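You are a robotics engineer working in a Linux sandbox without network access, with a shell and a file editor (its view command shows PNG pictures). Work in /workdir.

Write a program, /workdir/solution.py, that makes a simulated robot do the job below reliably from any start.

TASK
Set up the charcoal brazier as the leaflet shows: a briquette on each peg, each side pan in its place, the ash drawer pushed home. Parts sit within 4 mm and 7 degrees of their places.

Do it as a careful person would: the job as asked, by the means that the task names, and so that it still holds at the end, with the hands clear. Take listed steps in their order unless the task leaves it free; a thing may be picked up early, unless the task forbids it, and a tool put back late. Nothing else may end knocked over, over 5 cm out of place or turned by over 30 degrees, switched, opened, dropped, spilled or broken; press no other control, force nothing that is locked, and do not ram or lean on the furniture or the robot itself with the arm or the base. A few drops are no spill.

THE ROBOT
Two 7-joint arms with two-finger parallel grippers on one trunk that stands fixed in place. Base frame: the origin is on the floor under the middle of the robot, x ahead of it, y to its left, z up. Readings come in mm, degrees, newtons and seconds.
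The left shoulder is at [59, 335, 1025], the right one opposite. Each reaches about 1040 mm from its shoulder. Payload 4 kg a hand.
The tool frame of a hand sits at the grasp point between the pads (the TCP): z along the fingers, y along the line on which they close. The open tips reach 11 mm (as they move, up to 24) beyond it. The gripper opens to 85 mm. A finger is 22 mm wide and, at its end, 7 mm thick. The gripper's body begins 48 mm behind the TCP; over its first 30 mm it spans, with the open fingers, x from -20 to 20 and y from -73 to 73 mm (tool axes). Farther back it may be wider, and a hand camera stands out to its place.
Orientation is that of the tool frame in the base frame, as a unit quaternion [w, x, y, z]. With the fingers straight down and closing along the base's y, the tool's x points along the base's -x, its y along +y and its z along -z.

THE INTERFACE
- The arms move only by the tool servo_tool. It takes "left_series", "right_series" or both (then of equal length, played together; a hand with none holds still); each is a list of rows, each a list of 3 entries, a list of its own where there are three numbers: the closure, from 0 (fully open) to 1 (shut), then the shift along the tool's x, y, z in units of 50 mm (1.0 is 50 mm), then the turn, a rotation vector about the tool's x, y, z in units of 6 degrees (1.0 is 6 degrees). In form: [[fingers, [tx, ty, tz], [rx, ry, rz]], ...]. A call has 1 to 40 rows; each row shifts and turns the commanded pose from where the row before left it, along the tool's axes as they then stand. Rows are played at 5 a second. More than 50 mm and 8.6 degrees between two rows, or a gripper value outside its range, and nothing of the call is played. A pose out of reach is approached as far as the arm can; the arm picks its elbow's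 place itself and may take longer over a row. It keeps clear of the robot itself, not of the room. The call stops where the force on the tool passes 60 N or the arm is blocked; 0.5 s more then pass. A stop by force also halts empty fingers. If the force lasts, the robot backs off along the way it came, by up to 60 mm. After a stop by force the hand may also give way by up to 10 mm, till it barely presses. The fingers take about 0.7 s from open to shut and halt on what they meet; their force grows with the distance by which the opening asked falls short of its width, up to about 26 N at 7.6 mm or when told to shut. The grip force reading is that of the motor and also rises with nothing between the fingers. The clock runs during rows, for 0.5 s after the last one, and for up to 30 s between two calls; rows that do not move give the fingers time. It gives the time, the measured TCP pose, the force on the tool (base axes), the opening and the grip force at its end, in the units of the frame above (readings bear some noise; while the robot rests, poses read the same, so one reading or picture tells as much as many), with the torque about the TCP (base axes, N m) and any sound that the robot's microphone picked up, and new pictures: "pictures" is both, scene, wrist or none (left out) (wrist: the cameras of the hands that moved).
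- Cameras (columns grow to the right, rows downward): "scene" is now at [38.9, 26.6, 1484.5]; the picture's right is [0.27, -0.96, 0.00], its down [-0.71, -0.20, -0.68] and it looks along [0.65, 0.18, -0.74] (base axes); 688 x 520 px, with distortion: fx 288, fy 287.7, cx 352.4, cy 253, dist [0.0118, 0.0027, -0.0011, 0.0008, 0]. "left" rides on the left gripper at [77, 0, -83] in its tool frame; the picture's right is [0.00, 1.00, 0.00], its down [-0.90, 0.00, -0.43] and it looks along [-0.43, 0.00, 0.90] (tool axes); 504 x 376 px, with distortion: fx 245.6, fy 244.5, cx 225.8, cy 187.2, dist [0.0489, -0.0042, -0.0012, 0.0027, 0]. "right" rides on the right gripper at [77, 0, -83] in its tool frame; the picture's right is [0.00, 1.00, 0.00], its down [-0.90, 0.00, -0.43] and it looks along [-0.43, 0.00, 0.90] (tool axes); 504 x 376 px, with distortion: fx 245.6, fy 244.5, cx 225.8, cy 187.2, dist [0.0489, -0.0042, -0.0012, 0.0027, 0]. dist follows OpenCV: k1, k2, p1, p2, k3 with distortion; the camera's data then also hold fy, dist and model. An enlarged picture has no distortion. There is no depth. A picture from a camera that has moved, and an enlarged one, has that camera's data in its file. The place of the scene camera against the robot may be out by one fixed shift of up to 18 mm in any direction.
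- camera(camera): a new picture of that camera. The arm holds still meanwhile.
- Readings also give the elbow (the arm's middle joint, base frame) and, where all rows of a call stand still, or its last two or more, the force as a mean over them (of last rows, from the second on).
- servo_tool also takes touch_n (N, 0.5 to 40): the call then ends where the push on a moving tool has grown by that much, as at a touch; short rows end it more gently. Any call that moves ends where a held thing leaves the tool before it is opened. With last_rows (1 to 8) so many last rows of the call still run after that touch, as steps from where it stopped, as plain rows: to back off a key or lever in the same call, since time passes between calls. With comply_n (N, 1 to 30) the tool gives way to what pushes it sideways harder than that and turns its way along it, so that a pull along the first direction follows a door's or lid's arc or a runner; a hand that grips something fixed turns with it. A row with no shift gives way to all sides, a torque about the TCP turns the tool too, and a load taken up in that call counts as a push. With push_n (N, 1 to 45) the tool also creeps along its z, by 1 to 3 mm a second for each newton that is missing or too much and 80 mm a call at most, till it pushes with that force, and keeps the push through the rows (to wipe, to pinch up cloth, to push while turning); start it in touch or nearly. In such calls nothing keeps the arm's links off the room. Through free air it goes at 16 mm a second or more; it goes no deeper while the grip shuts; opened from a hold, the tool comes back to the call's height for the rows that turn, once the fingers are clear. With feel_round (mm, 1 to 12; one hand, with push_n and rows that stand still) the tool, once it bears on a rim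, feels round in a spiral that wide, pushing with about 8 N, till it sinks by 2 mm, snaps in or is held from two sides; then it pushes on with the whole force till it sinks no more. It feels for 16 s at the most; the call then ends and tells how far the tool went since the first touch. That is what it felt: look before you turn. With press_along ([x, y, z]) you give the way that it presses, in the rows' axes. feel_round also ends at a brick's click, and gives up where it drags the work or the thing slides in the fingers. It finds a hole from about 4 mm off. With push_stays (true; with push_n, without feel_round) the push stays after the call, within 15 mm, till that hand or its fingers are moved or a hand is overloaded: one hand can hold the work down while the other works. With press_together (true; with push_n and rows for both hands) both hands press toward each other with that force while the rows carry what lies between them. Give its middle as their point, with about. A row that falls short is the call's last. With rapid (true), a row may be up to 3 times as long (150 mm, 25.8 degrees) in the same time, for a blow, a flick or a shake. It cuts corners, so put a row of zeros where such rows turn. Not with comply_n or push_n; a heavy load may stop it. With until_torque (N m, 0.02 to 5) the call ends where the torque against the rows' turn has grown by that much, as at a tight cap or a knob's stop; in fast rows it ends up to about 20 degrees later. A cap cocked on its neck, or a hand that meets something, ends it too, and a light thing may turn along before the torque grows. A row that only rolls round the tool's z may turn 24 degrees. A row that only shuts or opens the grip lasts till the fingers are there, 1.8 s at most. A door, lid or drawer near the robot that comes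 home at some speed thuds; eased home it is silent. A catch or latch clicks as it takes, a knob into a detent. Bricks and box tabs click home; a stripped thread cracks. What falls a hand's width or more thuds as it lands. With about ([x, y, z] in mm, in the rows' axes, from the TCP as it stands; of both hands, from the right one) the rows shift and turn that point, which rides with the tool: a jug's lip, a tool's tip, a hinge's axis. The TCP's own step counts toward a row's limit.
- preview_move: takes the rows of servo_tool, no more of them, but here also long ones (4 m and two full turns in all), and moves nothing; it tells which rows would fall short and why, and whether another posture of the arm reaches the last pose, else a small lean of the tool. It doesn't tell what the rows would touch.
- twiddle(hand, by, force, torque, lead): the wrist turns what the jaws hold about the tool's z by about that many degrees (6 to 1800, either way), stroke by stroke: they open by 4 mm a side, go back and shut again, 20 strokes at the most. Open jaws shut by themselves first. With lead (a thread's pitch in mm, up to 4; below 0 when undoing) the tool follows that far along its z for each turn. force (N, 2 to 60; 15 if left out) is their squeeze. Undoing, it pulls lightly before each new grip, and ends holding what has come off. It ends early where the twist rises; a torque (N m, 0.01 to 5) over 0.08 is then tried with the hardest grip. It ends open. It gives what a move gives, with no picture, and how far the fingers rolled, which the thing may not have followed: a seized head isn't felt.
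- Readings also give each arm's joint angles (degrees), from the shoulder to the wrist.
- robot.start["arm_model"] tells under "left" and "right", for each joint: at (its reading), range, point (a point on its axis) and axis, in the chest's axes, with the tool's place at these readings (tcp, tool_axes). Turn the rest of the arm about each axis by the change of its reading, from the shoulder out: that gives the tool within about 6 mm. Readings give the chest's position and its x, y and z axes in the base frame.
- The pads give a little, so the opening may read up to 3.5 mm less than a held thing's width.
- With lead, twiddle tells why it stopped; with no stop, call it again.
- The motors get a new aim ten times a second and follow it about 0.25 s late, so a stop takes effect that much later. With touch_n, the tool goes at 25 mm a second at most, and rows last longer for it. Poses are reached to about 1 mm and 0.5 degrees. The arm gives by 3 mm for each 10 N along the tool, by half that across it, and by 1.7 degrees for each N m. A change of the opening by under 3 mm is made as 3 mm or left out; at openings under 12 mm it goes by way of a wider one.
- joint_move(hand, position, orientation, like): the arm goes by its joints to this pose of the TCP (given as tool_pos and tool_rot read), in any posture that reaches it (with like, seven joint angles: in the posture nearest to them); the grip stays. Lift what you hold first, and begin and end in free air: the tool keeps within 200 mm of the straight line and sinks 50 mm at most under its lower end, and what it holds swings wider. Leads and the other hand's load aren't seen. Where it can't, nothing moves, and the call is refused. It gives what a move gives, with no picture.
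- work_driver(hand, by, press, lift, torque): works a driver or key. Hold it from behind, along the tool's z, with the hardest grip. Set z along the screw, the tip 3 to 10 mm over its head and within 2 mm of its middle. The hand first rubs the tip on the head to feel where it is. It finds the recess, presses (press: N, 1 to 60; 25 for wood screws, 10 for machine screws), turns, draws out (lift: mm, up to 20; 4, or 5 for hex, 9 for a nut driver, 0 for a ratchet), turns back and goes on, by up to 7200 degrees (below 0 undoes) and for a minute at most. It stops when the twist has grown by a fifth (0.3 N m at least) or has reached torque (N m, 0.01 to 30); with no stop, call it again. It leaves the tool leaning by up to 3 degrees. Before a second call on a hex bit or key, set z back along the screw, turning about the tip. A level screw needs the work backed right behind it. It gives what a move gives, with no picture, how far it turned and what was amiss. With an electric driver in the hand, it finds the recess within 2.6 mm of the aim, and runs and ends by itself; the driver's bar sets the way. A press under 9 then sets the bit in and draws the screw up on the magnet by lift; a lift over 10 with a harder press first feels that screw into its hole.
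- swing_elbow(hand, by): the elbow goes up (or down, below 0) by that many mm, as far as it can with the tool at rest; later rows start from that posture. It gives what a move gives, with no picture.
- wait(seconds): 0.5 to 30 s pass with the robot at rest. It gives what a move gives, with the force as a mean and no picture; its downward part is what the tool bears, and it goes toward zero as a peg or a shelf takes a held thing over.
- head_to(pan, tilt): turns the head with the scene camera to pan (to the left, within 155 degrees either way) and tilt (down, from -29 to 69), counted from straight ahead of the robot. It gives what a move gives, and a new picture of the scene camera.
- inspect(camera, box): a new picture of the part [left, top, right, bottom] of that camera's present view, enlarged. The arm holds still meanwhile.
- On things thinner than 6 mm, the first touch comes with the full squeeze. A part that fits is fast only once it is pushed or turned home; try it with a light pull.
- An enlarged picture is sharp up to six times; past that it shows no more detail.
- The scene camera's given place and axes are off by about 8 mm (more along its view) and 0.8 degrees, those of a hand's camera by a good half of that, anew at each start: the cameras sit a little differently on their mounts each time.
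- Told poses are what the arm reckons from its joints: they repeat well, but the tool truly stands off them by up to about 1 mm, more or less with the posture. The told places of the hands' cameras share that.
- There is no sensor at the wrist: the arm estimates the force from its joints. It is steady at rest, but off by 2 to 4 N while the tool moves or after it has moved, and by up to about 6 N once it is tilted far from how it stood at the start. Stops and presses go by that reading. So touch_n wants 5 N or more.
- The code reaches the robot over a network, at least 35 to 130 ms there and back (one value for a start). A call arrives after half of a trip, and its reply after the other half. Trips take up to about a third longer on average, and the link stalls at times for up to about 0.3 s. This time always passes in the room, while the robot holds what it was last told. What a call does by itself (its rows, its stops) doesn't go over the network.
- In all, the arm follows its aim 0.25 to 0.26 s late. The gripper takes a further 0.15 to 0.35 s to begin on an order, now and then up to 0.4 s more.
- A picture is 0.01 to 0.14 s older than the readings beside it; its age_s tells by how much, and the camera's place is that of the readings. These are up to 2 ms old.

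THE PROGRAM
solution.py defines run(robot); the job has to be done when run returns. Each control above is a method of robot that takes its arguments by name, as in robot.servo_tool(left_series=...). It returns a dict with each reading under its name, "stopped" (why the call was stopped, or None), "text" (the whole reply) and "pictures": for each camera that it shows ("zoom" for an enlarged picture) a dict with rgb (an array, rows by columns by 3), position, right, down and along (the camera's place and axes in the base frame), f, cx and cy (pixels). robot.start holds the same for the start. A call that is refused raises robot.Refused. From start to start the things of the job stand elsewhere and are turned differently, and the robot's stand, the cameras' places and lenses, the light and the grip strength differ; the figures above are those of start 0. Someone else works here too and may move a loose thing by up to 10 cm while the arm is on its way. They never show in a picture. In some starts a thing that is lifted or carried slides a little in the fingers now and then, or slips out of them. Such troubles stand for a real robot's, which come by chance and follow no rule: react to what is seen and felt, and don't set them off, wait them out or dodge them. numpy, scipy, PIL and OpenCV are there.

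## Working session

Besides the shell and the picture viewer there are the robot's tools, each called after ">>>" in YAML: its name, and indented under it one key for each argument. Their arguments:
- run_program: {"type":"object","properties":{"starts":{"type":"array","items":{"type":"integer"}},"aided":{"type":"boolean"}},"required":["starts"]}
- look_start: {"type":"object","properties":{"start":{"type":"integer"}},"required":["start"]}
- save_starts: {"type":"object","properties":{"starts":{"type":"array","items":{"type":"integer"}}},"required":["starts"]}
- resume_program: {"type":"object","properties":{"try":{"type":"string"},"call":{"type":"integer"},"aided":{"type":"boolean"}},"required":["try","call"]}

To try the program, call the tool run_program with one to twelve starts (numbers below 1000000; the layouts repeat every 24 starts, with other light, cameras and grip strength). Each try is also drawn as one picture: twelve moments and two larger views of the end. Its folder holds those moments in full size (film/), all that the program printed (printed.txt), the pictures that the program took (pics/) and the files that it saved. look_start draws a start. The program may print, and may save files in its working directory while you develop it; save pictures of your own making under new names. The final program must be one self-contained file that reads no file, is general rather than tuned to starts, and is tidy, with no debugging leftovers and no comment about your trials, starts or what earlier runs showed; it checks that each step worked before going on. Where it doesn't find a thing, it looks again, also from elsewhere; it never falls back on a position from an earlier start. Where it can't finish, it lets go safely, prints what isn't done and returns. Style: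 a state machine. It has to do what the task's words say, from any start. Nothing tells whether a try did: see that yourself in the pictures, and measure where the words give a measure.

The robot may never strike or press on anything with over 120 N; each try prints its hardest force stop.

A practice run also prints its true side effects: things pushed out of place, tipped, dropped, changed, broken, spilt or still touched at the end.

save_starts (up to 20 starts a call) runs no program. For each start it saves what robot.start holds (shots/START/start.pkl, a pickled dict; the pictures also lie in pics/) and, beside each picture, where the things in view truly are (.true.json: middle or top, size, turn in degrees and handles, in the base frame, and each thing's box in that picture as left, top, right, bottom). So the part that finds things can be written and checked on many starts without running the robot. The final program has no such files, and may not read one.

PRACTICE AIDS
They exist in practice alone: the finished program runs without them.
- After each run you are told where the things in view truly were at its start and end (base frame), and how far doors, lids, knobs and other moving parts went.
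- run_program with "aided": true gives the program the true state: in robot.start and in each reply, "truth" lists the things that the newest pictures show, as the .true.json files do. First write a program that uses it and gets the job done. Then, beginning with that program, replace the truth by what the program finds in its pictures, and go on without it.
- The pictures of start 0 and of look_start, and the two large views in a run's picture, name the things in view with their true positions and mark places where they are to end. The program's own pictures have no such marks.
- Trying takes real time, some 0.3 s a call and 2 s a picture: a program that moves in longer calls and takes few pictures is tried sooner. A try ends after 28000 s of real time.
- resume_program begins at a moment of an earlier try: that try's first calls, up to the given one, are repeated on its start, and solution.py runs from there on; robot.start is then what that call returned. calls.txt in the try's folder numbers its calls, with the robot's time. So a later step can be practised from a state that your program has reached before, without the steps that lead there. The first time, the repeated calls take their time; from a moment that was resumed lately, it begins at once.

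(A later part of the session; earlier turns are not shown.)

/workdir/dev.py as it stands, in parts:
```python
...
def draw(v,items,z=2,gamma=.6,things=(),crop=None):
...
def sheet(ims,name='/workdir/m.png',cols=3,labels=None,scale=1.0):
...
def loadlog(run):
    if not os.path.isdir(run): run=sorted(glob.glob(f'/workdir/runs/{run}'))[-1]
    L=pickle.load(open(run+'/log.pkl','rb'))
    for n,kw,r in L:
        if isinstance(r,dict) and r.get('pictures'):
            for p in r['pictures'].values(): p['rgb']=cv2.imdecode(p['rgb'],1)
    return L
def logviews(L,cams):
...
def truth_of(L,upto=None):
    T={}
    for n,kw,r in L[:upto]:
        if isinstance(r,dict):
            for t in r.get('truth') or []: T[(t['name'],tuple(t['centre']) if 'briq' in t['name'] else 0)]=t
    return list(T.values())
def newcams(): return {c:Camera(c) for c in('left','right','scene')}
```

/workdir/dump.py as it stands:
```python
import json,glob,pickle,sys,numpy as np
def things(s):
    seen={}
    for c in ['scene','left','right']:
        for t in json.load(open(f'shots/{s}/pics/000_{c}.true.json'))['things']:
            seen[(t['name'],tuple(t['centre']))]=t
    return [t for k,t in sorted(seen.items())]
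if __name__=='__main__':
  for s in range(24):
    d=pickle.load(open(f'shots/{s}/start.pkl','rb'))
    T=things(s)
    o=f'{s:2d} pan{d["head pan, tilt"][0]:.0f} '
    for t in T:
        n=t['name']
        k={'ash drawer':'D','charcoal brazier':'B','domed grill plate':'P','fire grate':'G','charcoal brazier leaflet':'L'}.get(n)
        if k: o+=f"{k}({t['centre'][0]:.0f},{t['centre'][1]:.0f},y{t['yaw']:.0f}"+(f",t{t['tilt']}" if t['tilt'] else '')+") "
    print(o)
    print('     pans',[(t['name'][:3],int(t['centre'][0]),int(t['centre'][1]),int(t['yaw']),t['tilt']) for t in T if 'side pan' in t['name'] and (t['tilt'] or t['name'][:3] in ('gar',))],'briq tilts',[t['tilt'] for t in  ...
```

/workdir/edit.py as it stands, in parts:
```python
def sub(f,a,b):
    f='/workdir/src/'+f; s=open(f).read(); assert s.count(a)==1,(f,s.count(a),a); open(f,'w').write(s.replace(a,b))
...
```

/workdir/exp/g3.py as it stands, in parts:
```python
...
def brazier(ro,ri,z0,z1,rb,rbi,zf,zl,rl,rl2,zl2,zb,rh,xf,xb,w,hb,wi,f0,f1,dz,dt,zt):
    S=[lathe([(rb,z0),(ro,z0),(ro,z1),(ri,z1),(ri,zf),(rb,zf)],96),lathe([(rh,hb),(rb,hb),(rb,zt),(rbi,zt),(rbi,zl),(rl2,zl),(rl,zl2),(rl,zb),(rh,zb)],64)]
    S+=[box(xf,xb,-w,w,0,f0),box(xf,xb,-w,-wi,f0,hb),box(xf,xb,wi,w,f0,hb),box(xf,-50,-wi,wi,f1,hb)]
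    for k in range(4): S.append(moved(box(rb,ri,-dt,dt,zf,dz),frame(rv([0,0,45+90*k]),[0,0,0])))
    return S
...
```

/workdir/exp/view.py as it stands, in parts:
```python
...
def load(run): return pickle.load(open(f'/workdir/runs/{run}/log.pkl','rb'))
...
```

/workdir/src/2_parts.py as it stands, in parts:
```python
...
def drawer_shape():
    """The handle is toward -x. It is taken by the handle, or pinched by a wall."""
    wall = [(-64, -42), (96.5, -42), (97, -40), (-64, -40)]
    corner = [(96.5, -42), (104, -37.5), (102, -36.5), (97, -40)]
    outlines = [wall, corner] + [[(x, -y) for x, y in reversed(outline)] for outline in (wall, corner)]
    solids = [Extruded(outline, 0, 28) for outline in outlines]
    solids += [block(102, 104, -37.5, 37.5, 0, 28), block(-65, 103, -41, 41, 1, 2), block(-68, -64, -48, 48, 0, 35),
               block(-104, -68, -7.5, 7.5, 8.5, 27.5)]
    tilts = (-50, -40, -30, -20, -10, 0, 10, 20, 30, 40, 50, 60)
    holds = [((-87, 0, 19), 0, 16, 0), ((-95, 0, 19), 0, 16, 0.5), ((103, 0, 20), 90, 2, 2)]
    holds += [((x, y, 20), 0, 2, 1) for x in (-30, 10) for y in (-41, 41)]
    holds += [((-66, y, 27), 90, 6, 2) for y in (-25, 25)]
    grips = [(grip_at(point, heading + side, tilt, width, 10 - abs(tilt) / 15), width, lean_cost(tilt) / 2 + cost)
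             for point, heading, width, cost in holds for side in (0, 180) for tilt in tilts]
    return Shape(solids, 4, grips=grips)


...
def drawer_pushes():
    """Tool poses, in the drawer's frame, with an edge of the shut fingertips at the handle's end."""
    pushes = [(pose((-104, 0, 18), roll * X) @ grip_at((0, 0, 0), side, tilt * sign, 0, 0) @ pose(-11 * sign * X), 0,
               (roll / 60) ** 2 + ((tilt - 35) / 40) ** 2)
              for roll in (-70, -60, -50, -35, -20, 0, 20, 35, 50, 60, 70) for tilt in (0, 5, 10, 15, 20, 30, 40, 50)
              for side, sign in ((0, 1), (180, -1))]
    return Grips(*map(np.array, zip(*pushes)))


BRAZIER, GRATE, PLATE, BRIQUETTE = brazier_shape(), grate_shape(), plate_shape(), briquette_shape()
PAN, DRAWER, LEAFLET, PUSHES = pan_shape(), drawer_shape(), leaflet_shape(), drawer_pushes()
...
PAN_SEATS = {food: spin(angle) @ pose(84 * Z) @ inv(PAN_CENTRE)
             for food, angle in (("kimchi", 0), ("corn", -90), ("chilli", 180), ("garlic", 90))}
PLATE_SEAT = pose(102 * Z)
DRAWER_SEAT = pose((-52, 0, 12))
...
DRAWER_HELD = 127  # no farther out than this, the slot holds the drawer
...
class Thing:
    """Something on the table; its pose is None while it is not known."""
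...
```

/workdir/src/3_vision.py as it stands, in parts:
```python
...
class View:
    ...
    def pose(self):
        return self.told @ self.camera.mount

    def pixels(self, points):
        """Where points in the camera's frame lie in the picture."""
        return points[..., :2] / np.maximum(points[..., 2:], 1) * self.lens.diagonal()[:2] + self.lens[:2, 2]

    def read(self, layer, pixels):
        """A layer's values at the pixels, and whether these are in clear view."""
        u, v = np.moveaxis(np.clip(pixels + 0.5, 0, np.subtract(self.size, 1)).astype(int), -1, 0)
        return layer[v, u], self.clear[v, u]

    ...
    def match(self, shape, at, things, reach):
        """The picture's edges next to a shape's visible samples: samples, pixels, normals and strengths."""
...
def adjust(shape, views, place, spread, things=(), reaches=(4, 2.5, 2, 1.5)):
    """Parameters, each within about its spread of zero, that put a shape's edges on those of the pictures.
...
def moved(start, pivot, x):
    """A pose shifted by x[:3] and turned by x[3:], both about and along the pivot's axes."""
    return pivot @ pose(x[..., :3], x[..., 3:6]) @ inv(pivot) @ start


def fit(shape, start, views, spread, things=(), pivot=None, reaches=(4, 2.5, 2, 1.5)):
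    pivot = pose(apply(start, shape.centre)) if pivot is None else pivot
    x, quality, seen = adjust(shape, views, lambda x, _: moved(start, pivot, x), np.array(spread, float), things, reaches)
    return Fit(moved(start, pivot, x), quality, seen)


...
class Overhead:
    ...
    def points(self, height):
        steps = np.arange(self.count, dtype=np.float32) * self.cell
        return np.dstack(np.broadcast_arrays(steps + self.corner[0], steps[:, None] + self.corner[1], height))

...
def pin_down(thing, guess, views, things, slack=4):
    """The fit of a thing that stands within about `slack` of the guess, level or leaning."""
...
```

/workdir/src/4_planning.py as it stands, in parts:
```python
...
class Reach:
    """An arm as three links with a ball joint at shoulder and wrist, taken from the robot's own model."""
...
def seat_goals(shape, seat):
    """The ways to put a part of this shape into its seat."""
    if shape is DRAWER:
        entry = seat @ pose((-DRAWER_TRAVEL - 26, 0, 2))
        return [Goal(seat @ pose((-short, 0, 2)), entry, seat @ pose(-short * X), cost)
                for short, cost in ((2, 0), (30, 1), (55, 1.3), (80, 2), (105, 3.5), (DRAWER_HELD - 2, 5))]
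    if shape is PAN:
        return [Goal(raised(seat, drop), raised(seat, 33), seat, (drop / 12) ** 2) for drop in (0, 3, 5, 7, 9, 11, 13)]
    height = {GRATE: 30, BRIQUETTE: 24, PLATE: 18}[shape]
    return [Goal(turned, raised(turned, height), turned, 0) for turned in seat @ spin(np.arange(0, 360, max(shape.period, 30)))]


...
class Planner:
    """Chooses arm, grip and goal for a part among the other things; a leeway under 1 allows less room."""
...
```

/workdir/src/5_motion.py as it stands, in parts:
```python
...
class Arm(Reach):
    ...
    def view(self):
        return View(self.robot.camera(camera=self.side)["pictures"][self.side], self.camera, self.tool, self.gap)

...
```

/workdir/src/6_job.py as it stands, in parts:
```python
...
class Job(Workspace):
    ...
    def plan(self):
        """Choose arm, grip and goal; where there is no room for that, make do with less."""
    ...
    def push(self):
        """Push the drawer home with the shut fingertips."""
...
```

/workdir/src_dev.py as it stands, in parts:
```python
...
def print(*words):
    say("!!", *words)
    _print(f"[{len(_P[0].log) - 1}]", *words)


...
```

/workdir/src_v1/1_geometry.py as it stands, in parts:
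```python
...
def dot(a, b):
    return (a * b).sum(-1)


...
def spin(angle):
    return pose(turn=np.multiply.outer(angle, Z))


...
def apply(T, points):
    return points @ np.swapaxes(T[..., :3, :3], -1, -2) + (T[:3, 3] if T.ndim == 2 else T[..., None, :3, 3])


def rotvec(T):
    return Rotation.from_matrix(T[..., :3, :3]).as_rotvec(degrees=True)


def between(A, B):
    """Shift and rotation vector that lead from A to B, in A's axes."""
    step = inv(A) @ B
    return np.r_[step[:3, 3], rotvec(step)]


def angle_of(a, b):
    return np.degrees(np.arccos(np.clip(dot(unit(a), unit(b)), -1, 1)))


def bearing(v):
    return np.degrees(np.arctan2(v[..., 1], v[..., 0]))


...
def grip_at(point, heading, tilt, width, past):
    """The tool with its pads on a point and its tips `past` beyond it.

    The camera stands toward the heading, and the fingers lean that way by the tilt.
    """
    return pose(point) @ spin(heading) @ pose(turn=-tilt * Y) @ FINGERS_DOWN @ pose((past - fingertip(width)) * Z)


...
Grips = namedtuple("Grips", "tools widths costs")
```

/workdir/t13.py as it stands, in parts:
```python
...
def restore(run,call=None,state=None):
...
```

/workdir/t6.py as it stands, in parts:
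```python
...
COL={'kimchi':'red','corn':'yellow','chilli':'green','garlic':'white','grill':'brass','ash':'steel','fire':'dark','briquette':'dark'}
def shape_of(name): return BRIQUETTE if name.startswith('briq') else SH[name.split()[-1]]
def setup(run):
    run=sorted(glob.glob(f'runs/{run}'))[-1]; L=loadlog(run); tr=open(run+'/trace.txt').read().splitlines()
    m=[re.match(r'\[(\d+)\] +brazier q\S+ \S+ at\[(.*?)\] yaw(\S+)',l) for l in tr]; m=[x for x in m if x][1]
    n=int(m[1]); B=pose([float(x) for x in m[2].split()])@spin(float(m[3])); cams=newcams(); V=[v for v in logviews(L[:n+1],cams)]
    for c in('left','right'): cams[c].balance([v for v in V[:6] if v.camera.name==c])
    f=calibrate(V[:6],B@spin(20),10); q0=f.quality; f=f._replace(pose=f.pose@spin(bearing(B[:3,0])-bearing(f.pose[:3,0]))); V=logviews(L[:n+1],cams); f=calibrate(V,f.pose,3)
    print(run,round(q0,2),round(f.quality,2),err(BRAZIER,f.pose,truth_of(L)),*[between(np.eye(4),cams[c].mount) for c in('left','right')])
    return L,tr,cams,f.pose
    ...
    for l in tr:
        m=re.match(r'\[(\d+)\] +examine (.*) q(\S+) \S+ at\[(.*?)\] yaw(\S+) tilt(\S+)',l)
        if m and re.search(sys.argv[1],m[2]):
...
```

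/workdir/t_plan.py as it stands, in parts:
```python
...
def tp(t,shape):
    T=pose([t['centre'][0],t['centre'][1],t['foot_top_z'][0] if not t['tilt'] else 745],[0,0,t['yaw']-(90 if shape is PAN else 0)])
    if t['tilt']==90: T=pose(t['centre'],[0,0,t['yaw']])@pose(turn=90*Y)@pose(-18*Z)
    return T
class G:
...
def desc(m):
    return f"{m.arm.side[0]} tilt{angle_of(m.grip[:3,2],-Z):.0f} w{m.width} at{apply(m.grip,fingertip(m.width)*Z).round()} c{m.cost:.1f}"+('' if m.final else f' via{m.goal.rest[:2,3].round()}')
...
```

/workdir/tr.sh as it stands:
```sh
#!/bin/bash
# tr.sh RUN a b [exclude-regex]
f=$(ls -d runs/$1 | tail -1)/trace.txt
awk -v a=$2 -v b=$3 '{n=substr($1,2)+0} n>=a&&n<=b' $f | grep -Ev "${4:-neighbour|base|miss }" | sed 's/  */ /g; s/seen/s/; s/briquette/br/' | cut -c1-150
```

```bash
cd /workdir && cat edit.py && python3 - <<'EOF'
from edit import *
sub(P,'''    tilts = (-50, -40, -30, -20, -10, 0, 10, 20, 30, 40, 50, 60)
    holds = [((-87, 0, 19), 0, 16, 0), ((-95, 0, 19), 0, 16, 0.5), ((103, 0, 20), 90, 2, 2)]
    holds += [((x, y, 20), 0, 2, 1) for x in (-30, 10) for y in (-41, 41)]
''','''    tilts = (-50, -40, -30, -20, -10, 0, 8, 15, 20, 25, 30, 35, 42, 50, 60)
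    holds = [((-87, 0, 19), 0, 16, 0), ((-95, 0, 19), 0, 16, 0.5), ((103, 0, 20), 90, 2, 2)]
    holds += [((x, y, 20), 0, 2, 1) for x in (-46, -30, -12, 10) for y in (-41, 41)]
''')
sub(P,'''    return Grips(*map(np.array, zip(*pushes)))''','''    pushes += [(grip_at((-111, 0, 17), side * heading, tilt, 0, 6), 0, 0.5 + (tilt / 70) ** 2)
               for side in (1, -1) for heading in (75, 90) for tilt in (30, 45, 55, 65, 72)]
    return Grips(*map(np.array, zip(*pushes)))''')
sub(N,'''for short, cost in ((2, 0), (30, 1), (55, 1.3), (80, 2), (105, 3.5), (DRAWER_HELD - 2, 5))]''','''for short, cost in ((2, 0), (30, 1), (55, 1.3), (80, 2), (95, 3), (105, 3.5), (115, 4), (125, 5),
                                    (138, 7), (150, 10))]''')
EOF
cat > t_draw.py <<'EOF'
import sys,time,pickle,os
exec(open('t_plan.py').read().split('for s in map')[0])
for s in map(int,sys.argv[1:]):
    t0=time.time(); d=pickle.load(open(f'shots/{s}/start.pkl','rb')); arms=[Reach(d,h) for h in('left','right')]; arms[0].side='left';arms[1].side='right'
    TT=things(s); W=[]
    def add(name,shape,seat=None):
        for t in TT:
            if t['name'].endswith(name): x=Thing(name,shape,seat); x.pose=tp(t,shape); W.append(x)
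    add('charcoal brazier',BRAZIER)
    for f in PAN_SEATS: add(f+' side pan',PAN,PAN_SEATS[f])
    add('plate',PLATE,PLATE_SEAT);add('drawer',DRAWER,DRAWER_SEAT)
    B=W[0].pose; pan=d['head pan, tilt'][0]; g=G(45 if pan>35 else -45 if pan<-15 else 0,B)
    for x in W[1:-1]: x.pose=B@x.seat
    x=W[-1]; out=[]
    for hop in range(3):
        pl=Planner(arms,x,[o for o in W if o is not x],740); m=pl.plan(seat_goals(x.shape,B@x.seat),g)
        if m is None: out.append('NONE'); break
        out.append(desc(m)); x.pose=m.goal.rest
        if m.final: break
    if m and m.final:
        short=-between(B@x.seat,x.pose)[0]; out.append(f'short{short:.0f}')
        while short>3:
            p=pl.push(B@x.seat,short)
            if p is None: out.append('NOPUSH');break
            short=p[2]; out.append(f'push {p[0].side[0]} z{p[1][:3,2]} x{p[1][:3,0]} to {short}')
    print(s,' | '.join(out),round(time.time()-t0))
EOF
(python3 t_draw.py 5 7 10 12 0 1 2 3 4 6 8 9 > o1.txt &  python3 t_draw.py 16 17 20 21 11 13 14 15 18 19 22 23 > o2.txt; wait; sleep 20; cat o1.txt o2.txt)
```

```text
def sub(f,a,b):
    f='/workdir/src/'+f; s=open(f).read(); assert s.count(a)==1,(f,s.count(a),a); open(f,'w').write(s.replace(a,b))
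def cut(f,a,b,new):
    """replace from marker a up to (not including) marker b"""
    f='/workdir/src/'+f; s=open(f).read(); assert s.count(a)==1,(f,s.count(a),a); i=s.index(a); j=s.index(b,i+1) if b else len(s); open(f,'w').write(s[:i]+new+s[j:])
G,P,V,N,M,J='1_geometry.py','2_parts.py','3_vision.py','4_planning.py','5_motion.py','6_job.py'
{'g': 168, 'p': 168, 'q': 414, 'k': 260, 'd': 291} 135
5 r tilt42 w16 at[-82.  -0.  14.] c14.0 via[ 750. -136.] | r tilt20 w2 at[-49. -41.  12.] c8.6 | short125 | push l z[ 0.1  0.8 -0.6] x[-1.   0.1 -0.1] to 0.0 12
7 r tilt0 w16 at[-87.  -0.   9.] c9.9 via[ 720. -179.] | r tilt30 w16 at[-99.   0.  12.] c5.8 | short115 | push r z[ 0.1  0.8 -0.6] x[-1.   0.1 -0.1] to 0.0 13
10 r tilt35 w2 at[  6. -41.  14.] c11.7 via[ 789. -167.] | r tilt30 w16 at[-99.   0.  12.] c5.6 | short115 | push l z[ 0.2  0.9 -0.4] x[0.1 0.4 0.9] to 0.0 10
12 r tilt25 w2 at[-50. -41.  12.] c9.7 | short138 | push r z[ 0.   0.9 -0.5] x[-1.  0.  0.] to 0.0 5
0 l tilt0 w16 at[-87.  -0.   9.] c1.8 | short30 | push l z[ 0.5  0.3 -0.8] x[ 0.9 -0.2  0.5] to 0.0 2
1 l tilt20 w16 at[-84.  -0.  11.] c0.3 | short2 3
2 l tilt40 w6 at[-66.  30.  21.] c5.6 | short95 | push l z[ 0.5  0.7 -0.6] x[ 0.9 -0.4  0.3] to 0.0 4
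3 l tilt0 w2 at[-46.  41.  10.] c3.5 | short55 | push r z[ 0.5 -0.  -0.9] x[0.9 0.  0.5] to 0.0 1
4 l tilt20 w16 at[-84.  -0.  11.] c0.8 | short2 1
6 l tilt20 w16 at[-84.  -0.  11.] c0.9 | short2 1
8 l tilt20 w16 at[-84.  -0.  11.] c0.2 | short2 1
9 l tilt0 w16 at[-87.   0.   9.] c1.4 | short30 | push l z[ 0.5  0.  -0.9] x[-0.9  0.  -0.5] to 0.0 1
{'g': 168, 'p': 168, 'q': 414, 'k': 260, 'd': 291} 135
16 r tilt25 w2 at[-50. -41.  12.] c9.7 | short138 | push r z[ 0.   0.9 -0.5] x[-1.  0.  0.] to 0.0 6
17 r tilt35 w2 at[  6. -41.  14.] c13.6 via[ 806. -188.] | r tilt20 w2 at[-49. -41.  12.] c7.8 | short125 | push r z[ 0.   0.9 -0.5] x[-1.  0.  0.] to 0.0 11
20 r tilt30 w2 at[-50. -41.  13.] c12.9 | short150 | push r z[ 0.   0.9 -0.5] x[-1.  0.  0.] to 0.0 5
21 r tilt20 w2 at[-49. -41.  12.] c8.5 | short125 | push r z[ 0.   0.9 -0.5] x[-1.  0.  0.] to 0.0 5
11 l tilt0 w16 at[-87.  -0.   9.] c1.5 | short30 | push l z[ 0.5  0.3 -0.8] x[ 0.9 -0.2  0.5] to 0.0 2
13 l tilt10 w16 at[-93.   0.  10.] c1.0 | short2 3
14 l tilt20 w16 at[-84.   0.  11.] c0.3 | short2 3
15 l tilt0 w16 at[-87.  -0.   9.] c1.2 | short30 | push l z[ 0.5  0.3 -0.8] x[ 0.9 -0.2  0.5] to 0.0 3
18 l tilt25 w16 at[-83.  -0.  11.] c0.3 | short2 3
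19 l tilt20 w16 at[-84.   0.  11.] c0.3 | short2 3
22 l tilt20 w16 at[-84.   0.  11.] c0.6 | short2 3
23 l tilt10 w16 at[-93.   0.  10.] c0.9 | short2 2
```

```bash
cd /workdir && ./tr.sh 011_start24 140 420 | head -100
```

```text
[140] examine br 1 q0.67 s1.00 at[ 537.6 -194. 747.6] yaw20.6 tilt4.1
[140] move left tilt9 w32 at[ -0. -11. 16.] c2.7 off-0 1
[148] near q0.61 s1.00 at[ 539.5 -193.2 746.5] yaw21.8 tilt3.2 [ 2.1 -0.1 -0.9 -0.5 -0.8 1.3]
[150] gap 31.8 26.6
[153] !! servo_tool stopped in row 6 (left hand): the held thing left the tool; the commanded pose is now the measured one
[154] !! br 1: it slipped out of the fingers
[161] find br 1 0.91 q0.72 s1.00 at[ 568. -160.5 747.6] yaw38.9 tilt0.0
[161] find br 1 0.85 q0.54 s0.20 at[ 776.9 -276.1 753.2] yaw171.1 tilt92.0
[167] examine br 1 q0.70 s0.96 at[ 567.4 -160.6 747.6] yaw41.7 tilt0.0
[167] move left tilt12 w32 at[-9. -5. 16.] c2.8 off-0 1
[172] near q0.74 s1.00 at[ 567.1 -160.6 746.6] yaw39.8 tilt0.4 [-0.2 0.2 -1. 0.2 -0.3 -1.8]
[174] gap 31.8 26.6
[178] in hand q0.72 s0.57 at[777.5 227.9 825.5] yaw179.2 tilt1.0 [-0.9 -0.3 -1.8 0.7 -0.5 -0.3]
[181] lowered 0 False 31.8
[190] examine br 1 q0.78 s1.00 at[775.3 228.8 804. ] yaw180.0 tilt0.0
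[198] examine br 2 q0.67 s1.00 at[ 751.9 -250.4 745.8] yaw26.3 tilt0.0
[198] move right tilt12 w32 at[ 2. 1. 16.] c5.2 via[613. 82. 739.] 1
[203] near q0.80 s1.00 at[ 753. -250.2 744.7] yaw26.6 tilt0.2 [ 1. -0.4 -1.1 -0.2 0.1 0.3]
[205] gap 31.8 26.5
[209] in hand q0.83 s0.61 at[613.2 81.4 759. ] yaw15.4 tilt0.4 [ 0.4 0.2 -1.6 -0.4 0.3 -0. ]
[210] lowered 0 True 31.8
[219] examine br 2 q0.70 s1.00 at[610.6 82.2 738. ] yaw16.6 tilt2.6
[219] move left tilt5 w32 at[ 1. 0. 16.] c0.9 off0 1
[227] near q0.70 s0.48 at[611.2 82.3 736.9] yaw16.4 tilt3.1 [ 0.6 -0.1 -1.1 0.2 0.4 -0.2]
[231] gap 31.8 26.2
[235] in hand q0.76 s0.62 at[740.4 167.6 828.4] yaw0.1 tilt0.6 [ 1.3 0.4 -0.8 -0.4 -0.3 0.1]
[238] lowered 0 False 31.8
[247] examine br 2 q0.81 s0.94 at[740.9 166.1 803.6] yaw-0.4 tilt2.3
[255] examine br 3 q0.72 s1.00 at[ 880.1 -231.9 742.5] yaw2.5 tilt14.5
[255] move right tilt38 w32 at[ 6. 3. 17.] c7.0 via[613. 107. 739.] 1
[260] near q0.75 s1.00 at[ 880.2 -229.4 741.4] yaw1.5 tilt15.0 [ 0.4 2.5 -1. 0.1 0.4 -1. ]
[262] gap 31.8 26.6
[266] in hand q0.82 s0.57 at[613.9 107.5 758.8] yaw15.3 tilt0.2 [ 2.3 1. -1.1 0.3 0.1 0.2]
[267] lowered 0 True 31.8
[276] examine br 3 q0.78 s1.00 at[611.6 106.9 738.3] yaw15.3 tilt1.9
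[276] move left tilt6 w32 at[ 1. 0. 16.] c1.1 off-0 1
[284] near q0.00 s0.00 at[610.9 107.5 738.7] yaw15.0 tilt1.7 [-0.6 0.7 0.3 -0.2 0. -0.3]
[286] gap 0.0 19.4
[288] !! br 3: the grip missed
[295] examine br 3 q0.09 s1.00 at[613. 100.9 749.7] yaw9.0 tilt26.0
[295] !! br 3: not where it was
[304] find br 3 0.7 q0.00 s0.00 at[858.1 295.7 744.4] yaw0.0 tilt0.0
[304] find br 3 0.6 q0.36 s0.36 at[745.1 228.3 817.2] yaw-147.1 tilt90.4
[304] find br 3 0.54 q0.00 s0.00 at[858.1 232.7 744.4] yaw0.0 tilt0.0
[304] find br 3 0.53 q0.57 s0.21 at[813.8 188.7 809.6] yaw-160.9 tilt86.6
[304] find br 3 0.52 q0.00 s0.00 at[774.1 352.7 744.4] yaw0.0 tilt0.0
[304] find br 3 0.52 q0.00 s0.00 at[858.1 256.7 744.4] yaw0.0 tilt0.0
[312] examine br 3 q0.41 s0.40 at[786.7 206.6 792. ] yaw163.2 tilt17.5
[312] !! br 3: not where it was
[321] find br 3 0.84 q0.39 s0.49 at[585.4 -47.6 757. ] yaw13.6 tilt28.1
[321] find br 3 0.71 q0.42 s0.21 at[668. -52.3 760.7] yaw23.3 tilt25.0
[321] find br 3 0.6 q0.29 s0.92 at[730.7 252.9 800.4] yaw153.3 tilt33.8
[321] find br 3 0.54 q0.37 s0.40 at[728.4 31.9 769.5] yaw87.9 tilt90.0
[321] find br 3 0.47 q0.18 s0.73 at[700.8 442. 749.8] yaw64.1 tilt31.8
[321] find br 3 0.45 q0.30 s0.29 at[742.8 -55.4 748.7] yaw4.7 tilt8.4
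[330] find br 3 0.79 q0.55 s0.73 at[495.7 444.8 765.7] yaw-165.7 tilt96.2
[330] find br 3 0.65 q0.41 s0.40 at[586.3 -60.6 764.2] yaw-171.1 tilt88.0
[330] find br 3 0.6 q0.24 s0.93 at[739.6 232.7 810.9] yaw-161.2 tilt88.2
[330] find br 3 0.52 q0.28 s0.65 at[686.1 -35.1 758.1] yaw12.7 tilt16.0
[330] find br 3 0.5 q0.36 s0.75 at[967.4 341.5 757.8] yaw48.1 tilt5.6
[336] find br 3 0.69 q0.64 s0.75 at[681.5 100. 740.8] yaw13.6 tilt0.0
[336] find br 3 0.61 q0.30 s0.83 at[602. -42.7 773.1] yaw155.6 tilt84.6
[336] find br 3 0.58 q0.22 s0.83 at[598.8 -32.6 756. ] yaw4.5 tilt32.1
[336] find br 3 0.58 q0.49 s0.65 at[491.7 -54.5 749.9] yaw-166.3 tilt91.5
[342] examine br 3 q0.71 s0.48 at[681.9 102.4 738. ] yaw14.7 tilt0.0
[342] !! br 3: no way to take it
[351] examine br 4 q0.75 s1.00 at[ 563.3 -251.9 747.3] yaw30.5 tilt1.6
[351] move left tilt14 w32 at[-0. -2. 16.] c1.8 off-0 1
[359] near q0.72 s1.00 at[ 563.7 -249.9 745.8] yaw30.7 tilt0.8 [ 1.4 1.5 -1.4 0.8 0.2 0.3]
[361] gap 31.8 27.0
[365] in hand q0.73 s0.59 at[739.6 249. 827.6] yaw60.1 tilt1.7 [ 0.4 1.4 -0.8 1.9 -0.1 -0. ]
[367] lowered 0 False 31.8
[376] examine br 4 q0.83 s0.92 at[741.6 248.5 803.3] yaw120.1 tilt1.3
[384] examine br 5 q0.66 s1.00 at[ 637.8 -304. 757.3] yaw-97.9 tilt93.6
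[384] move right tilt46 w37 at[ 3. -0. 16.] c8.4 via[613. 82. 739.] 1
[389] near q0.63 s1.00 at[ 648.2 -265.8 751.7] yaw-105.4 tilt86.3 [ 3.2 -2.3 -3.8 -0.1 -0.2 -0.5]
[390] !! br 5: it has moved
[397] examine br 5 q0.60 s1.00 at[ 648.5 -269.6 755.8] yaw-98.8 tilt87.0
[397] move right tilt57 w37 at[ 2. 0. 16.] c8.3 via[613. 82. 739.] 1
[402] near q0.65 s1.00 at[ 650.4 -265.1 755.1] yaw-89.1 tilt88.0 [ 0.4 0.3 -4.9 0.2 1. 0.2]
[403] !! br 5: it has moved
[410] examine br 5 q0.64 s1.00 at[ 648.9 -270.6 753.1] yaw-107.3 tilt89.3
[410] move right tilt49 w37 at[ 3. -0. 16.] c8.3 via[613. 107. 739.] 1
[415] near q0.71 s1.00 at[ 648. -266.1 753.8] yaw-110.6 tilt89.6 [-0.7 -2.1 -4. 0.4 0.3 -0. ]
[416] !! br 5: it has moved
```

```bash
cd /workdir && cat > t14.py <<'EOF'
from t13 import *
job,L,S,cams=restore('011_start24',384,'plan')
V={v.call:v for v in logviews(L[:430],cams)}
print([c for c in V if c>270])
for t in L[384][2]['truth']:
    if 'briq' in t['name']: print(t)
p=job.part; T=p.pose; c=apply(T,BRIQUETTE.centre)
cs=[c_ for c_ in V if 378<c_<=416]
ims=[draw(V[k],[(BRIQUETTE,T)],z=4,crop=(c,45)) for k in cs]
ims+= [cv2.resize(draw(V[284],[]),(360,268))]
sheet(ims,cols=4,labels=cs+[284])
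EOF
python3 t14.py
```

```text
[273, 276, 284, 292, 295, 298, 301, 304, 309, 312, 315, 318, 321, 324, 327, 330, 333, 336, 339, 342, 348, 351, 359, 365, 373, 376, 381, 384, 389, 394, 397, 402, 407, 410, 415, 420, 423, 428]
{'name': 'charcoal briquette', 'centre': [774.0, 229.0, 822.0], 'size': [32.0, 37.0, 36.0], 'yaw': -121.0, 'tilt': 0, 'foot_top_z': [804.0, 840.0]}
{'name': 'charcoal briquette', 'centre': [645.0, -285.0, 756.0], 'size': [32.0, 37.0, 36.0], 'yaw': -102.0, 'tilt': 90, 'foot_top_z': [740.0, 772.0]}
{'name': 'charcoal briquette', 'centre': [774.0, 187.0, 822.0], 'size': [32.0, 37.0, 36.0], 'yaw': -60.0, 'tilt': 0, 'foot_top_z': [804.0, 840.0]}
{'name': 'charcoal briquette', 'centre': [740.0, 248.0, 822.0], 'size': [32.0, 37.0, 36.0], 'yaw': 120.0, 'tilt': 0, 'foot_top_z': [804.0, 840.0]}
{'name': 'charcoal briquette', 'centre': [739.0, 167.0, 822.0], 'size': [32.0, 37.0, 36.0], 'yaw': -60.0, 'tilt': 0, 'foot_top_z': [804.0, 840.0]}
{'name': 'charcoal briquette', 'centre': [680.0, 102.0, 758.0], 'size': [32.0, 37.0, 36.0], 'yaw': 14.0, 'tilt': 0, 'foot_top_z': [740.0, 776.0]}
```

View /workdir/m.png

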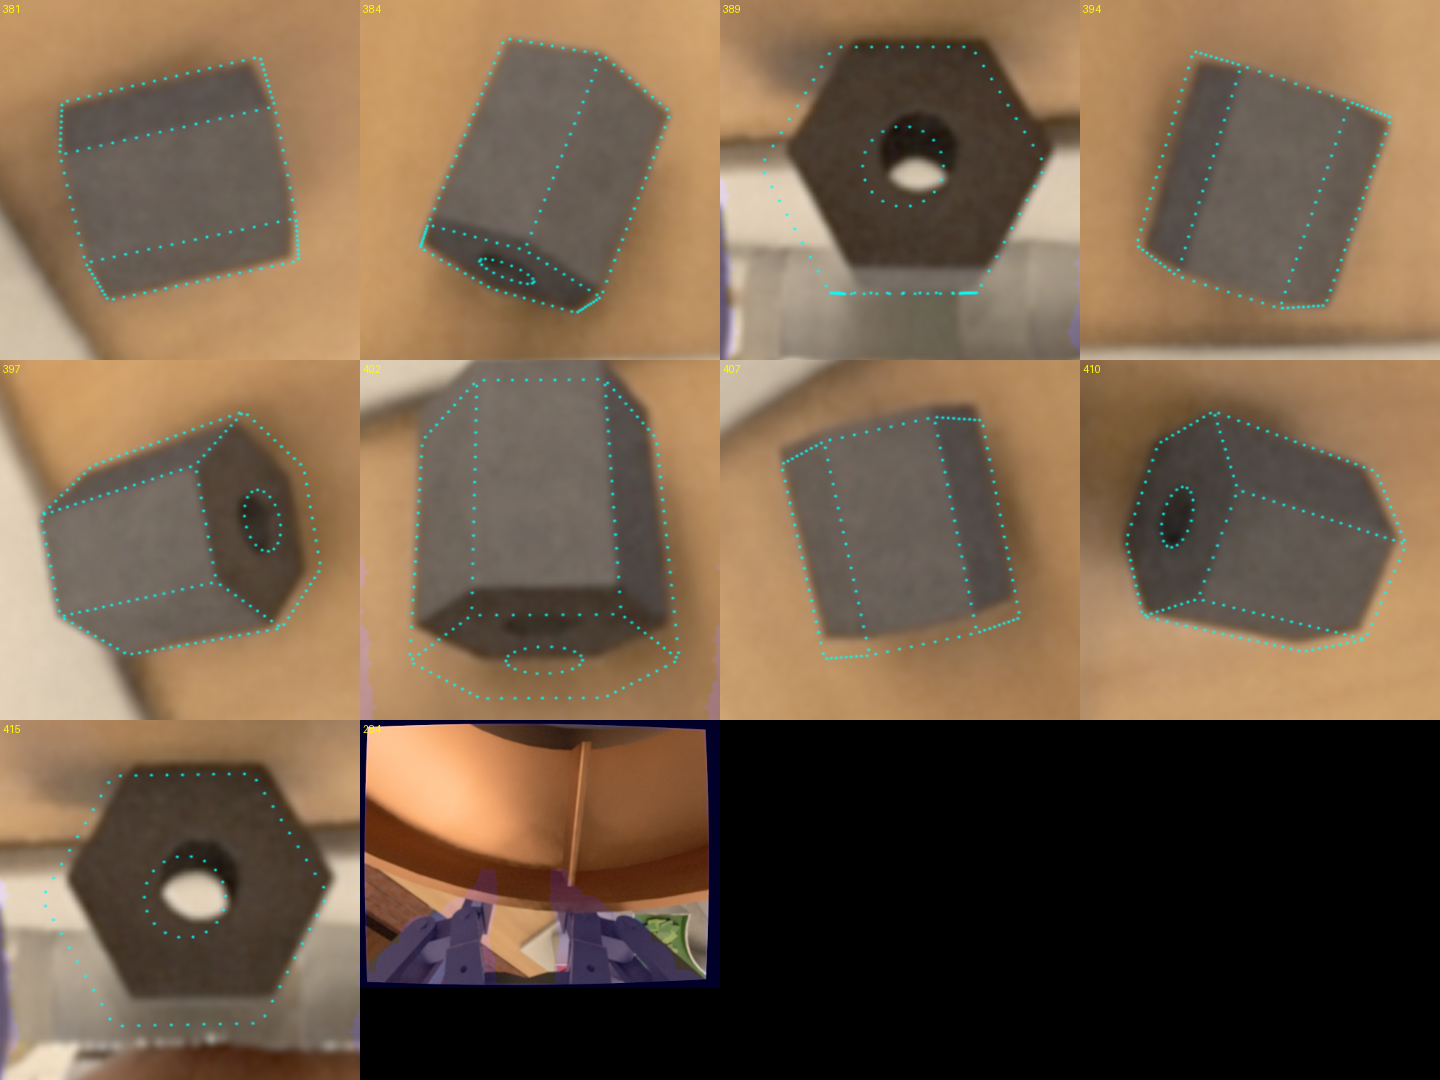

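```bash
cd /workdir && cat t2.py | head -40; grep -h "brazier q" runs/01[01]*/trace.txt | cut -c1-170; cat > t15.py <<'EOF'
from t13 import *
L=loadlog(sys.argv[1]); cams=newcams()
V=logviews(L[:int(sys.argv[2])],cams)
B=[t for t in truth_of(L) if t['name']=='charcoal brazier'][0]; c=np.array(B['centre']); print(B)
for v in V:
    T=v.told; d=c-T[:3,3]
    print(v.call,v.camera.name,'dist',norm(d).round(),'zen',angle_of(T[:3,2],-Z).round(),'az',bearing(T[:3,2]).round(),'right',bearing(T[:3,0]).round(),'off',angle_of(T[:3,2],d).round())
EOF
python3 t15.py 011_start24 62
```

```text
from dev import *
SH={'brazier':BRAZIER,'drawer':DRAWER,'grate':GRATE,'briquette':BRIQUETTE,'pan':PAN,'plate':PLATE}
def err(shape,T,TT):
    c=apply(T,shape.centre); best=None
    for t in TT:
        if SH.get(t['name'].split()[-1]) is shape:
            d=c-t['centre']
            if best is None or norm(d)<norm(best[0]): best=(d,t)
    if best is None: return ''
    d,t=best; per=shape.period; y=(bearing(T[:3,0])+(90 if shape is PAN else 0)-t['yaw']+per/2)%per-per/2
    return f"d{d.round(1)} yaw{y:.1f} tilt{tilt_of(T):.0f}/{t['tilt']}"
if __name__=='__main__':
  for run in sys.argv[1:]:
    L=loadlog(run); cams=newcams(); V=logviews(L,cams); TT=truth_of(L); t0=time.time()
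    for c in('left','right'): cams[c].balance([v for v in V[:8] if v.camera.name==c])
    B=[t for t in TT if t['name']=='charcoal brazier'][0]
    g=Overhead(V[:8],B['centre'],250,3).peaks(signs_of(BRAZIER,'rust'),[0],740)[0][1]; print(g[:3,3])
    f=calibrate(V[:8],g,10); print(f.quality,f.seen,err(BRAZIER,f.pose,TT),[between(np.eye(4),cams[c].mount) for c in('left','right')],time.time()-t0)
    turns=f.pose@spin(np.arange(0,360,1.)); 
    k=np.flatnonzero(abs(BRAZIER.tangents[:,0]*BRAZIER.points[:,1]-BRAZIER.tangents[:,1]*BRAZIER.points[:,0])<0.9*norm(BRAZIER.points[:,:2],axis=1)); k=k[(BRAZIER.points[k,2]>96)&(abs(BRAZIER.tangents[k,2])<.1)]; print(len(k))
    a=sum(agreement(BRAZIER,turns[:90],v,k,1) for v in V[:8]); sc=a[0]/a[1]; print(sc.argmax(),sc.max(),np.median(sc))
    f=calibrate(V[:8],turns[sc.argmax()],10); print(f.quality,f.seen,err(BRAZIER,f.pose,TT),[between(np.eye(4),cams[c].mount) for c in('left','right')],time.time()-t0)
    V=logviews(L,cams)
    O=Overhead(V,f.pose[:3,3],720,3)
    for shape,col,n in((LEAFLET,'white',1),(PLATE,'brass',1),(PAN,'red',1),(PAN,'green',1),(PAN,'yellow',1),(PAN,'white',1),(GRATE,'dark',1),(DRAWER,'steel',1),(BRIQUETTE,'dark',6)):
        t0=time.time(); P=O.peaks(signs_of(shape,col),np.arange(0,shape.period,6 if shape.period>60 else 90),740+(shape is not LEAFLET)*6)
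        print(col,round(time.time()-t0,1))
        for s,T in P[:n+2]: print('    ',round(s,2),T[:2,3],round(bearing(T[:3,0])),err(shape,T,TT))
[23]    brazier q0.71 seen0.54 at[428.8 662.5 740.2] yaw-0.2 tilt0.0
[71]    brazier q0.74 seen0.39 at[428.9 662.6 740.1] yaw-46.0 tilt0.0 [ 1.3 -4.6  1.4  0.3  0.4 -0.1] [ 1.  -1.9  5.3  0.  -0.1  0.1]
[25]    brazier q0.69 seen0.54 at[437.4 580.7 740.3] yaw0.2 tilt0.0
[72]    brazier q0.75 seen0.41 at[437.4 580.7 741.1] yaw43.8 tilt0.0 [ 0.8  2.4 -3.3  0.  -0.2 -0.4] [-0.2 -4.3 -8.4 -0.3  0.2 -0.1]
[23]    brazier q0.77 seen0.56 at[650.2 163.2 742.4] yaw-0.2 tilt0.0
[70]    brazier q0.71 seen0.47 at[650.6 162.9 741.6] yaw90.2 tilt0.0 [ 5.4  5.5  0.4  0.1 -0.3  0.2] [ 1.3  0.8 -2.  -0.2  0.3 -0.6]
[23]    brazier q0.63 seen0.55 at[ 668.9 -371.7  740. ] yaw0.0 tilt0.0
[72]    brazier q0.66 seen0.45 at[ 668.7 -372.   740.3] yaw-133.0 tilt0.0 [ 2.4 -7.6  1.4  0.1  0.  -0.2] [ 2.9  1.2 -4.1  0.   0.8  0. ]
[24]    brazier q0.70 seen0.57 at[738.3 206.6 739.1] yaw0.4 tilt0.0
[71]    brazier q0.70 seen0.43 at[738.7 206.9 738.4] yaw-90.0 tilt0.0 [-1.1  0.1 -1.3 -0.7 -0.1  0.5] [-1.9 -5.2  2.8 -0.1 -0.3  0.4]
[24]    brazier q0.68 seen0.56 at[ 666.5 -370.6  740.2] yaw-0.1 tilt0.0
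[73]    brazier q0.72 seen0.47 at[ 666.3 -370.4  741. ] yaw-133.2 tilt0.0 [ 3.2  2.5 -3.6 -0.3 -0.3  0.3] [-2.3 -1.2  4.1 -0.4  0.2 -0.4]
{'name': 'charcoal brazier', 'centre': [737.0, 207.0, 794.0], 'size': [263.0, 263.0, 108.0], 'yaw': -90.0, 'tilt': 0, 'foot_top_z': [740.0, 848.0]}
6 left dist 401.0 zen 17.0 az 45.0 right -180.0 off 12.0
9 left dist 398.0 zen 27.0 az -116.0 right -90.0 off 14.0
12 left dist 398.0 zen 26.0 az 87.0 right -120.0 off 14.0
18 right dist 400.0 zen 26.0 az 87.0 right -120.0 off 14.0
21 right dist 404.0 zen 27.0 az -27.0 right -0.0 off 11.0
24 right dist 401.0 zen 60.0 az 0.0 right 90.0 off 14.0
27 right dist 542.0 zen 17.0 az -45.0 right -0.0 off 46.0
30 right dist 650.0 zen 17.0 az -45.0 right -0.0 off 60.0
33 right dist 576.0 zen 21.0 az -29.0 right -32.0 off 60.0
36 right dist 461.0 zen 21.0 az -29.0 right -32.0 off 43.0
41 left dist 527.0 zen 12.0 az -119.0 right -30.0 off 34.0
44 left dist 645.0 zen 11.0 az -119.0 right -30.0 off 44.0
47 left dist 641.0 zen 12.0 az -57.0 right -30.0 off 38.0
50 left dist 512.0 zen 12.0 az -57.0 right -31.0 off 24.0
56 right dist 238.0 zen 21.0 az 89.0 right -88.0 off 10.0
59 right dist 237.0 zen 21.0 az -30.0 right -33.0 off 10.0
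```

```bash
cd /workdir && cat > t16.py <<'EOF'
from t13 import *
from t2 import err
job,L,S,cams=restore('011_start24',384,'plan')
V={v.call:v for v in logviews(L[:470],cams)}
p=job.part; T=p.pose; c=apply(T,BRIQUETTE.centre)
vs=[V[k] for k in V if 378<k<=470 and V[k].camera.name=='right']; print([v.call for v in vs])
cam=cams['right']; m0=cam.mount.copy(); print('mount',between(np.eye(4),m0))
piv=pose(c)
def place(x,view): return view.pose@inv(view.told@m0@pose(x[...,6:9],x[...,9:12]))@moved(T,piv,x)
x,q,s=adjust(BRIQUETTE,vs,place,np.array([5,5,5,5,5,5,6,6,6,.6,.6,.6]),reaches=(9,7,5,4,3,2,2,1.5))
print(x,q,s,apply(moved(T,piv,x),BRIQUETTE.centre))
cam.mount=m0@pose(x[6:9],x[9:12]); print('mount',between(np.eye(4),cam.mount))
T2=moved(T,piv,x)
for v in vs:
    f=fit(BRIQUETTE,T2,[v],(2,2,2,.1,.1,.1)); print(v.call,round(f.quality,2),(inv(v.pose)[:3,:3]@(f.pose-T2)[:3,3]).round(1),'age',L[v.call][2]['pictures']['right'].get('age_s'))
m1=cam.mount.copy()
B=job.brazier.pose
for m in (m0,m1):
  cam.mount=m
  for k in (18,21,24,56,59):
    f=fit(BRAZIER,B,[V[k]],(4,4,4,.3,.3,.3),reaches=(6,4,3,2,1.5)); print(k,round(f.quality,2),f.pose[:3,3].round(1),rotvec(f.pose@inv(B)).round(2))
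EOF
python3 t16.py
```

```text
[381, 384, 389, 394, 397, 402, 407, 410, 415, 420, 423, 428, 433, 436, 441, 446, 449, 454, 459, 462, 467]
mount [-1.9  -5.22  2.83 -0.15 -0.25  0.43]
[-0.5   2.11  0.83  3.18 -0.04  0.09 -1.44  1.32 -4.57 -0.29  0.26  0.37] 0.7891441679572424 0.9839743589743589 [ 643.01 -284.86  757.05]
mount [-3.32 -3.92 -1.74 -0.43  0.01  0.79]
381 0.75 [ 0.4  0.1 -0.2] age 0.042
384 0.8 [-0.1 -0.2 -0.4] age 0.03
389 0.81 [ 0.2  0.1 -0.2] age 0.038
394 0.78 [-0.2 -0.  -0.2] age 0.037
397 0.77 [0.  0.3 0.7] age 0.045
402 0.77 [-0.2  0.1  0.1] age 0.047
407 0.77 [ 0.5 -0.2  0. ] age 0.033
410 0.74 [ 0.1 -0.4  0.1] age 0.054
415 0.83 [ 0.1  0.  -0.1] age 0.03
420 0.76 [-0.1 -0.  -0.3] age 0.039
423 0.77 [0.2 0.2 0.6] age 0.026
428 0.86 [ 0.1 -0.2  0.2] age 0.033
433 0.76 [ 0.   0.1 -0. ] age 0.045
436 0.71 [-0.5 -0.2 -0.7] age 0.053
441 0.74 [-0.   0.1  0.3] age 0.032
446 0.77 [-0.5  0.1 -0. ] age 0.031
449 0.79 [0.  0.1 0.4] age 0.048
454 0.83 [-0.2 -0.   0.1] age 0.049
459 0.76 [-0.   0.1 -0.1] age 0.039
462 0.78 [-0.2 -0.4  0.1] age 0.036
467 0.83 [ 0.1 -0.   0.5] age 0.026
18 0.74 [737.9 206.1 737.4] [0. 0. 0.]
21 0.77 [738.5 207.2 737.8] [-0.   -0.01  0.  ]
24 0.75 [738.4 207.  738.3] [-0.02 -0.02 -0.  ]
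56 0.77 [738.1 206.5 738. ] [-0.    0.01  0.  ]
59 0.75 [738.6 207.1 738.3] [-0.02 -0.01  0.01]
18 0.71 [735.2 205.7 739.6] [ 0.02  0.01 -0.01]
21 0.76 [737.4 205.  742. ] [-0.01 -0.05 -0.01]
24 0.73 [737.  207.8 742.4] [ 0.02 -0.1  -0.  ]
56 0.55 [736.8 207.4 739. ] [0.01 0.   0.01]
59 0.49 [738.9 206.2 739.3] [ 0.   -0.03 -0.01]
```

```bash
cd /workdir && cat > t17.py <<'EOF'
"""bundle-adjust the hand cameras on the (examine, near) view sets of a run"""
from t6 import *
def normal_eq(shape,views,place,x,things,reach):
    nudges=np.vstack([np.zeros(len(x)),np.eye(len(x))*0.01])
    matches=[view.match(shape,place(x,view),things,reach) for view in views]
    st=np.concatenate([m[3] for m in matches]); w=st*120/max(len(st)/len(views),60)
    mis=np.concatenate([dot(view.pixels(apply(inv(view.pose)@place(x+nudges,view),shape.points[s]))-f,n) for view,(s,f,n,_) in zip(views,matches)],1)
    sl=(mis[1:]-mis[0])/.01; pull=sl*w/(1+(mis[0]/max(reach/5,.4))**2)/4
    return pull@sl.T,pull@mis[0]
def sets_of(L,tr,V):
    out=[];last=None
    for l in tr:
        m=re.match(r'\[(\d+)\] +examine (.*) q(\S+) \S+ at\[(.*?)\] yaw(\S+) tilt(\S+)',l)
        if m: last=m
        k=re.match(r'\[(\d+)\] +near q(\S+) seen(\S+)',l)
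        if k and float(k[2])>.5 and float(last[6])<8:
            vs=[v for v in V if v.call<=int(last[1])][-2:]+[v for v in V if v.call==int(k[1])]
            t=Thing(last[2],shape_of(last[2]),colour=COL[last[2].split()[0]])
            g=pose([float(x) for x in last[4].split()])@spin(float(last[5]))
            out.append([t,pin_down(t,g,vs[:2],[]).pose,vs])
    return out
if __name__=='__main__':
  for run in sys.argv[1:]:
    L,tr,cams,B=setup(run); V=logviews(L,cams); br=Thing('b',BRAZIER); br.pose=B
    sets=sets_of(L,tr,V); names=['left','right']
    for kinds in ((BRIQUETTE,),(PAN,),(GRATE,PLATE,DRAWER)):
      ss=[s for s in sets if s[0].shape in kinds]; d=np.zeros(12); xs=[np.zeros(6) for s in ss]
      for reach in (7,5,4,3,2,2,1.5,1.5):
        H=np.diag(np.tile([6,6,6,.6,.6,.6],2)**-2.); g=H@d; keep=[]
        for (t,T,vs),x in zip(ss,xs):
            piv=pose(apply(T,t.shape.centre))
            def place(x,view):
                k=6+6*names.index(view.camera.name); return view.pose@inv(view.pose@pose(x[...,k:k+3],x[...,k+3:k+6]))@moved(T,piv,x)
            h,b=normal_eq(t.shape,vs,place,np.r_[x,d],[br],reach); A=h[:6,:6]+np.eye(6)/25; b[:6]+=x/25; Ai=inv(A)
            H+=h[6:,6:]-h[6:,:6]@Ai@h[:6,6:]; g+=b[6:]-h[6:,:6]@Ai@b[:6]; keep.append((Ai,h[:6,6:],b[:6]))
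        step=-np.linalg.solve(H,g); d+=step
        for x,(Ai,C,b) in zip(xs,keep): x-=Ai@(b+C@step)
      sd=np.sqrt(np.diag(inv(H)))
      for k in (0,1):
        if sd[6*k+2]<3: print('  ',ss[0][0].name[:5],len(ss),names[k],d[6*k:6*k+6].round(1),'sd',sd[6*k:6*k+6].round(1))
EOF
(python3 t17.py 011_start24 010_start1 010_start3 > o1.txt 2>&1 & python3 t17.py 011_start29 010_start2 010_start5 > o2.txt 2>&1; wait; sleep 5; cat o1.txt o2.txt)
```

```text
runs/011_start29 0.66 0.72 d[-0.7  0.6  3.1] yaw-0.2 tilt0/0 [ 3.16  2.52 -3.76 -0.25 -0.25  0.27] [-2.27 -1.14  3.96 -0.44  0.22 -0.38]
   briqu 4 right [-0.1 -0.4 -1.  -0.1  0.  -0.1] sd [0.9 0.7 0.4 0.2 0.3 0.2]
   kimch 3 right [ 0.4 -0.7 -1.2 -0.1 -0.1  0.1] sd [0.8 0.5 0.5 0.2 0.3 0.4]
   fire  19 left [-0.3  0.3 -0.4 -0.   0.1 -0.2] sd [1.9 1.9 1.  0.5 0.5 0.4]
   fire  19 right [-0.3 -0.2 -0.3  0.   0.1 -0. ] sd [0.2 0.3 0.3 0.1 0.1 0.1]
runs/010_start2 0.68 0.77 d[ 0.4 -1.3  3.1] yaw-0.2 tilt0/0 [ 0.8   2.39 -3.26  0.03 -0.24 -0.35] [-0.15 -4.3  -8.33 -0.29  0.24 -0.12]
   briqu 6 left [ 0.4 -1.2  0.4 -0.2 -0.1 -0.2] sd [1.  0.6 0.4 0.2 0.4 0.3]
   kimch 4 left [ 0.1 -1.6  0.3 -0.3  0.  -0.1] sd [0.8 0.6 0.4 0.2 0.3 0.4]
   fire  3 left [-0.4 -0.6  0.7 -0.   0.1  0.2] sd [0.7 0.7 0.4 0.2 0.2 0.3]
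runs/010_start5 0.65 0.69 d[ 1.8 -1.   2.3] yaw-0.1 tilt0/0 [ 2.37 -7.47  1.49  0.14  0.05 -0.25] [ 2.92  1.2  -4.15  0.02  0.82  0.03]
   briqu 4 right [ 0.1  0.3 -2.4 -0.2  0.  -0.1] sd [1.  0.8 0.5 0.3 0.4 0.2]
   fire  1 left [ 1.  -0.2 -0.7 -0.1  0.  -0. ] sd [1.9 2.5 2.7 0.5 0.5 0.5]
   fire  1 right [ 1.1  1.8  0.9 -0.   0.  -0. ] sd [2.4 2.1 2.2 0.5 0.5 0.5]
```

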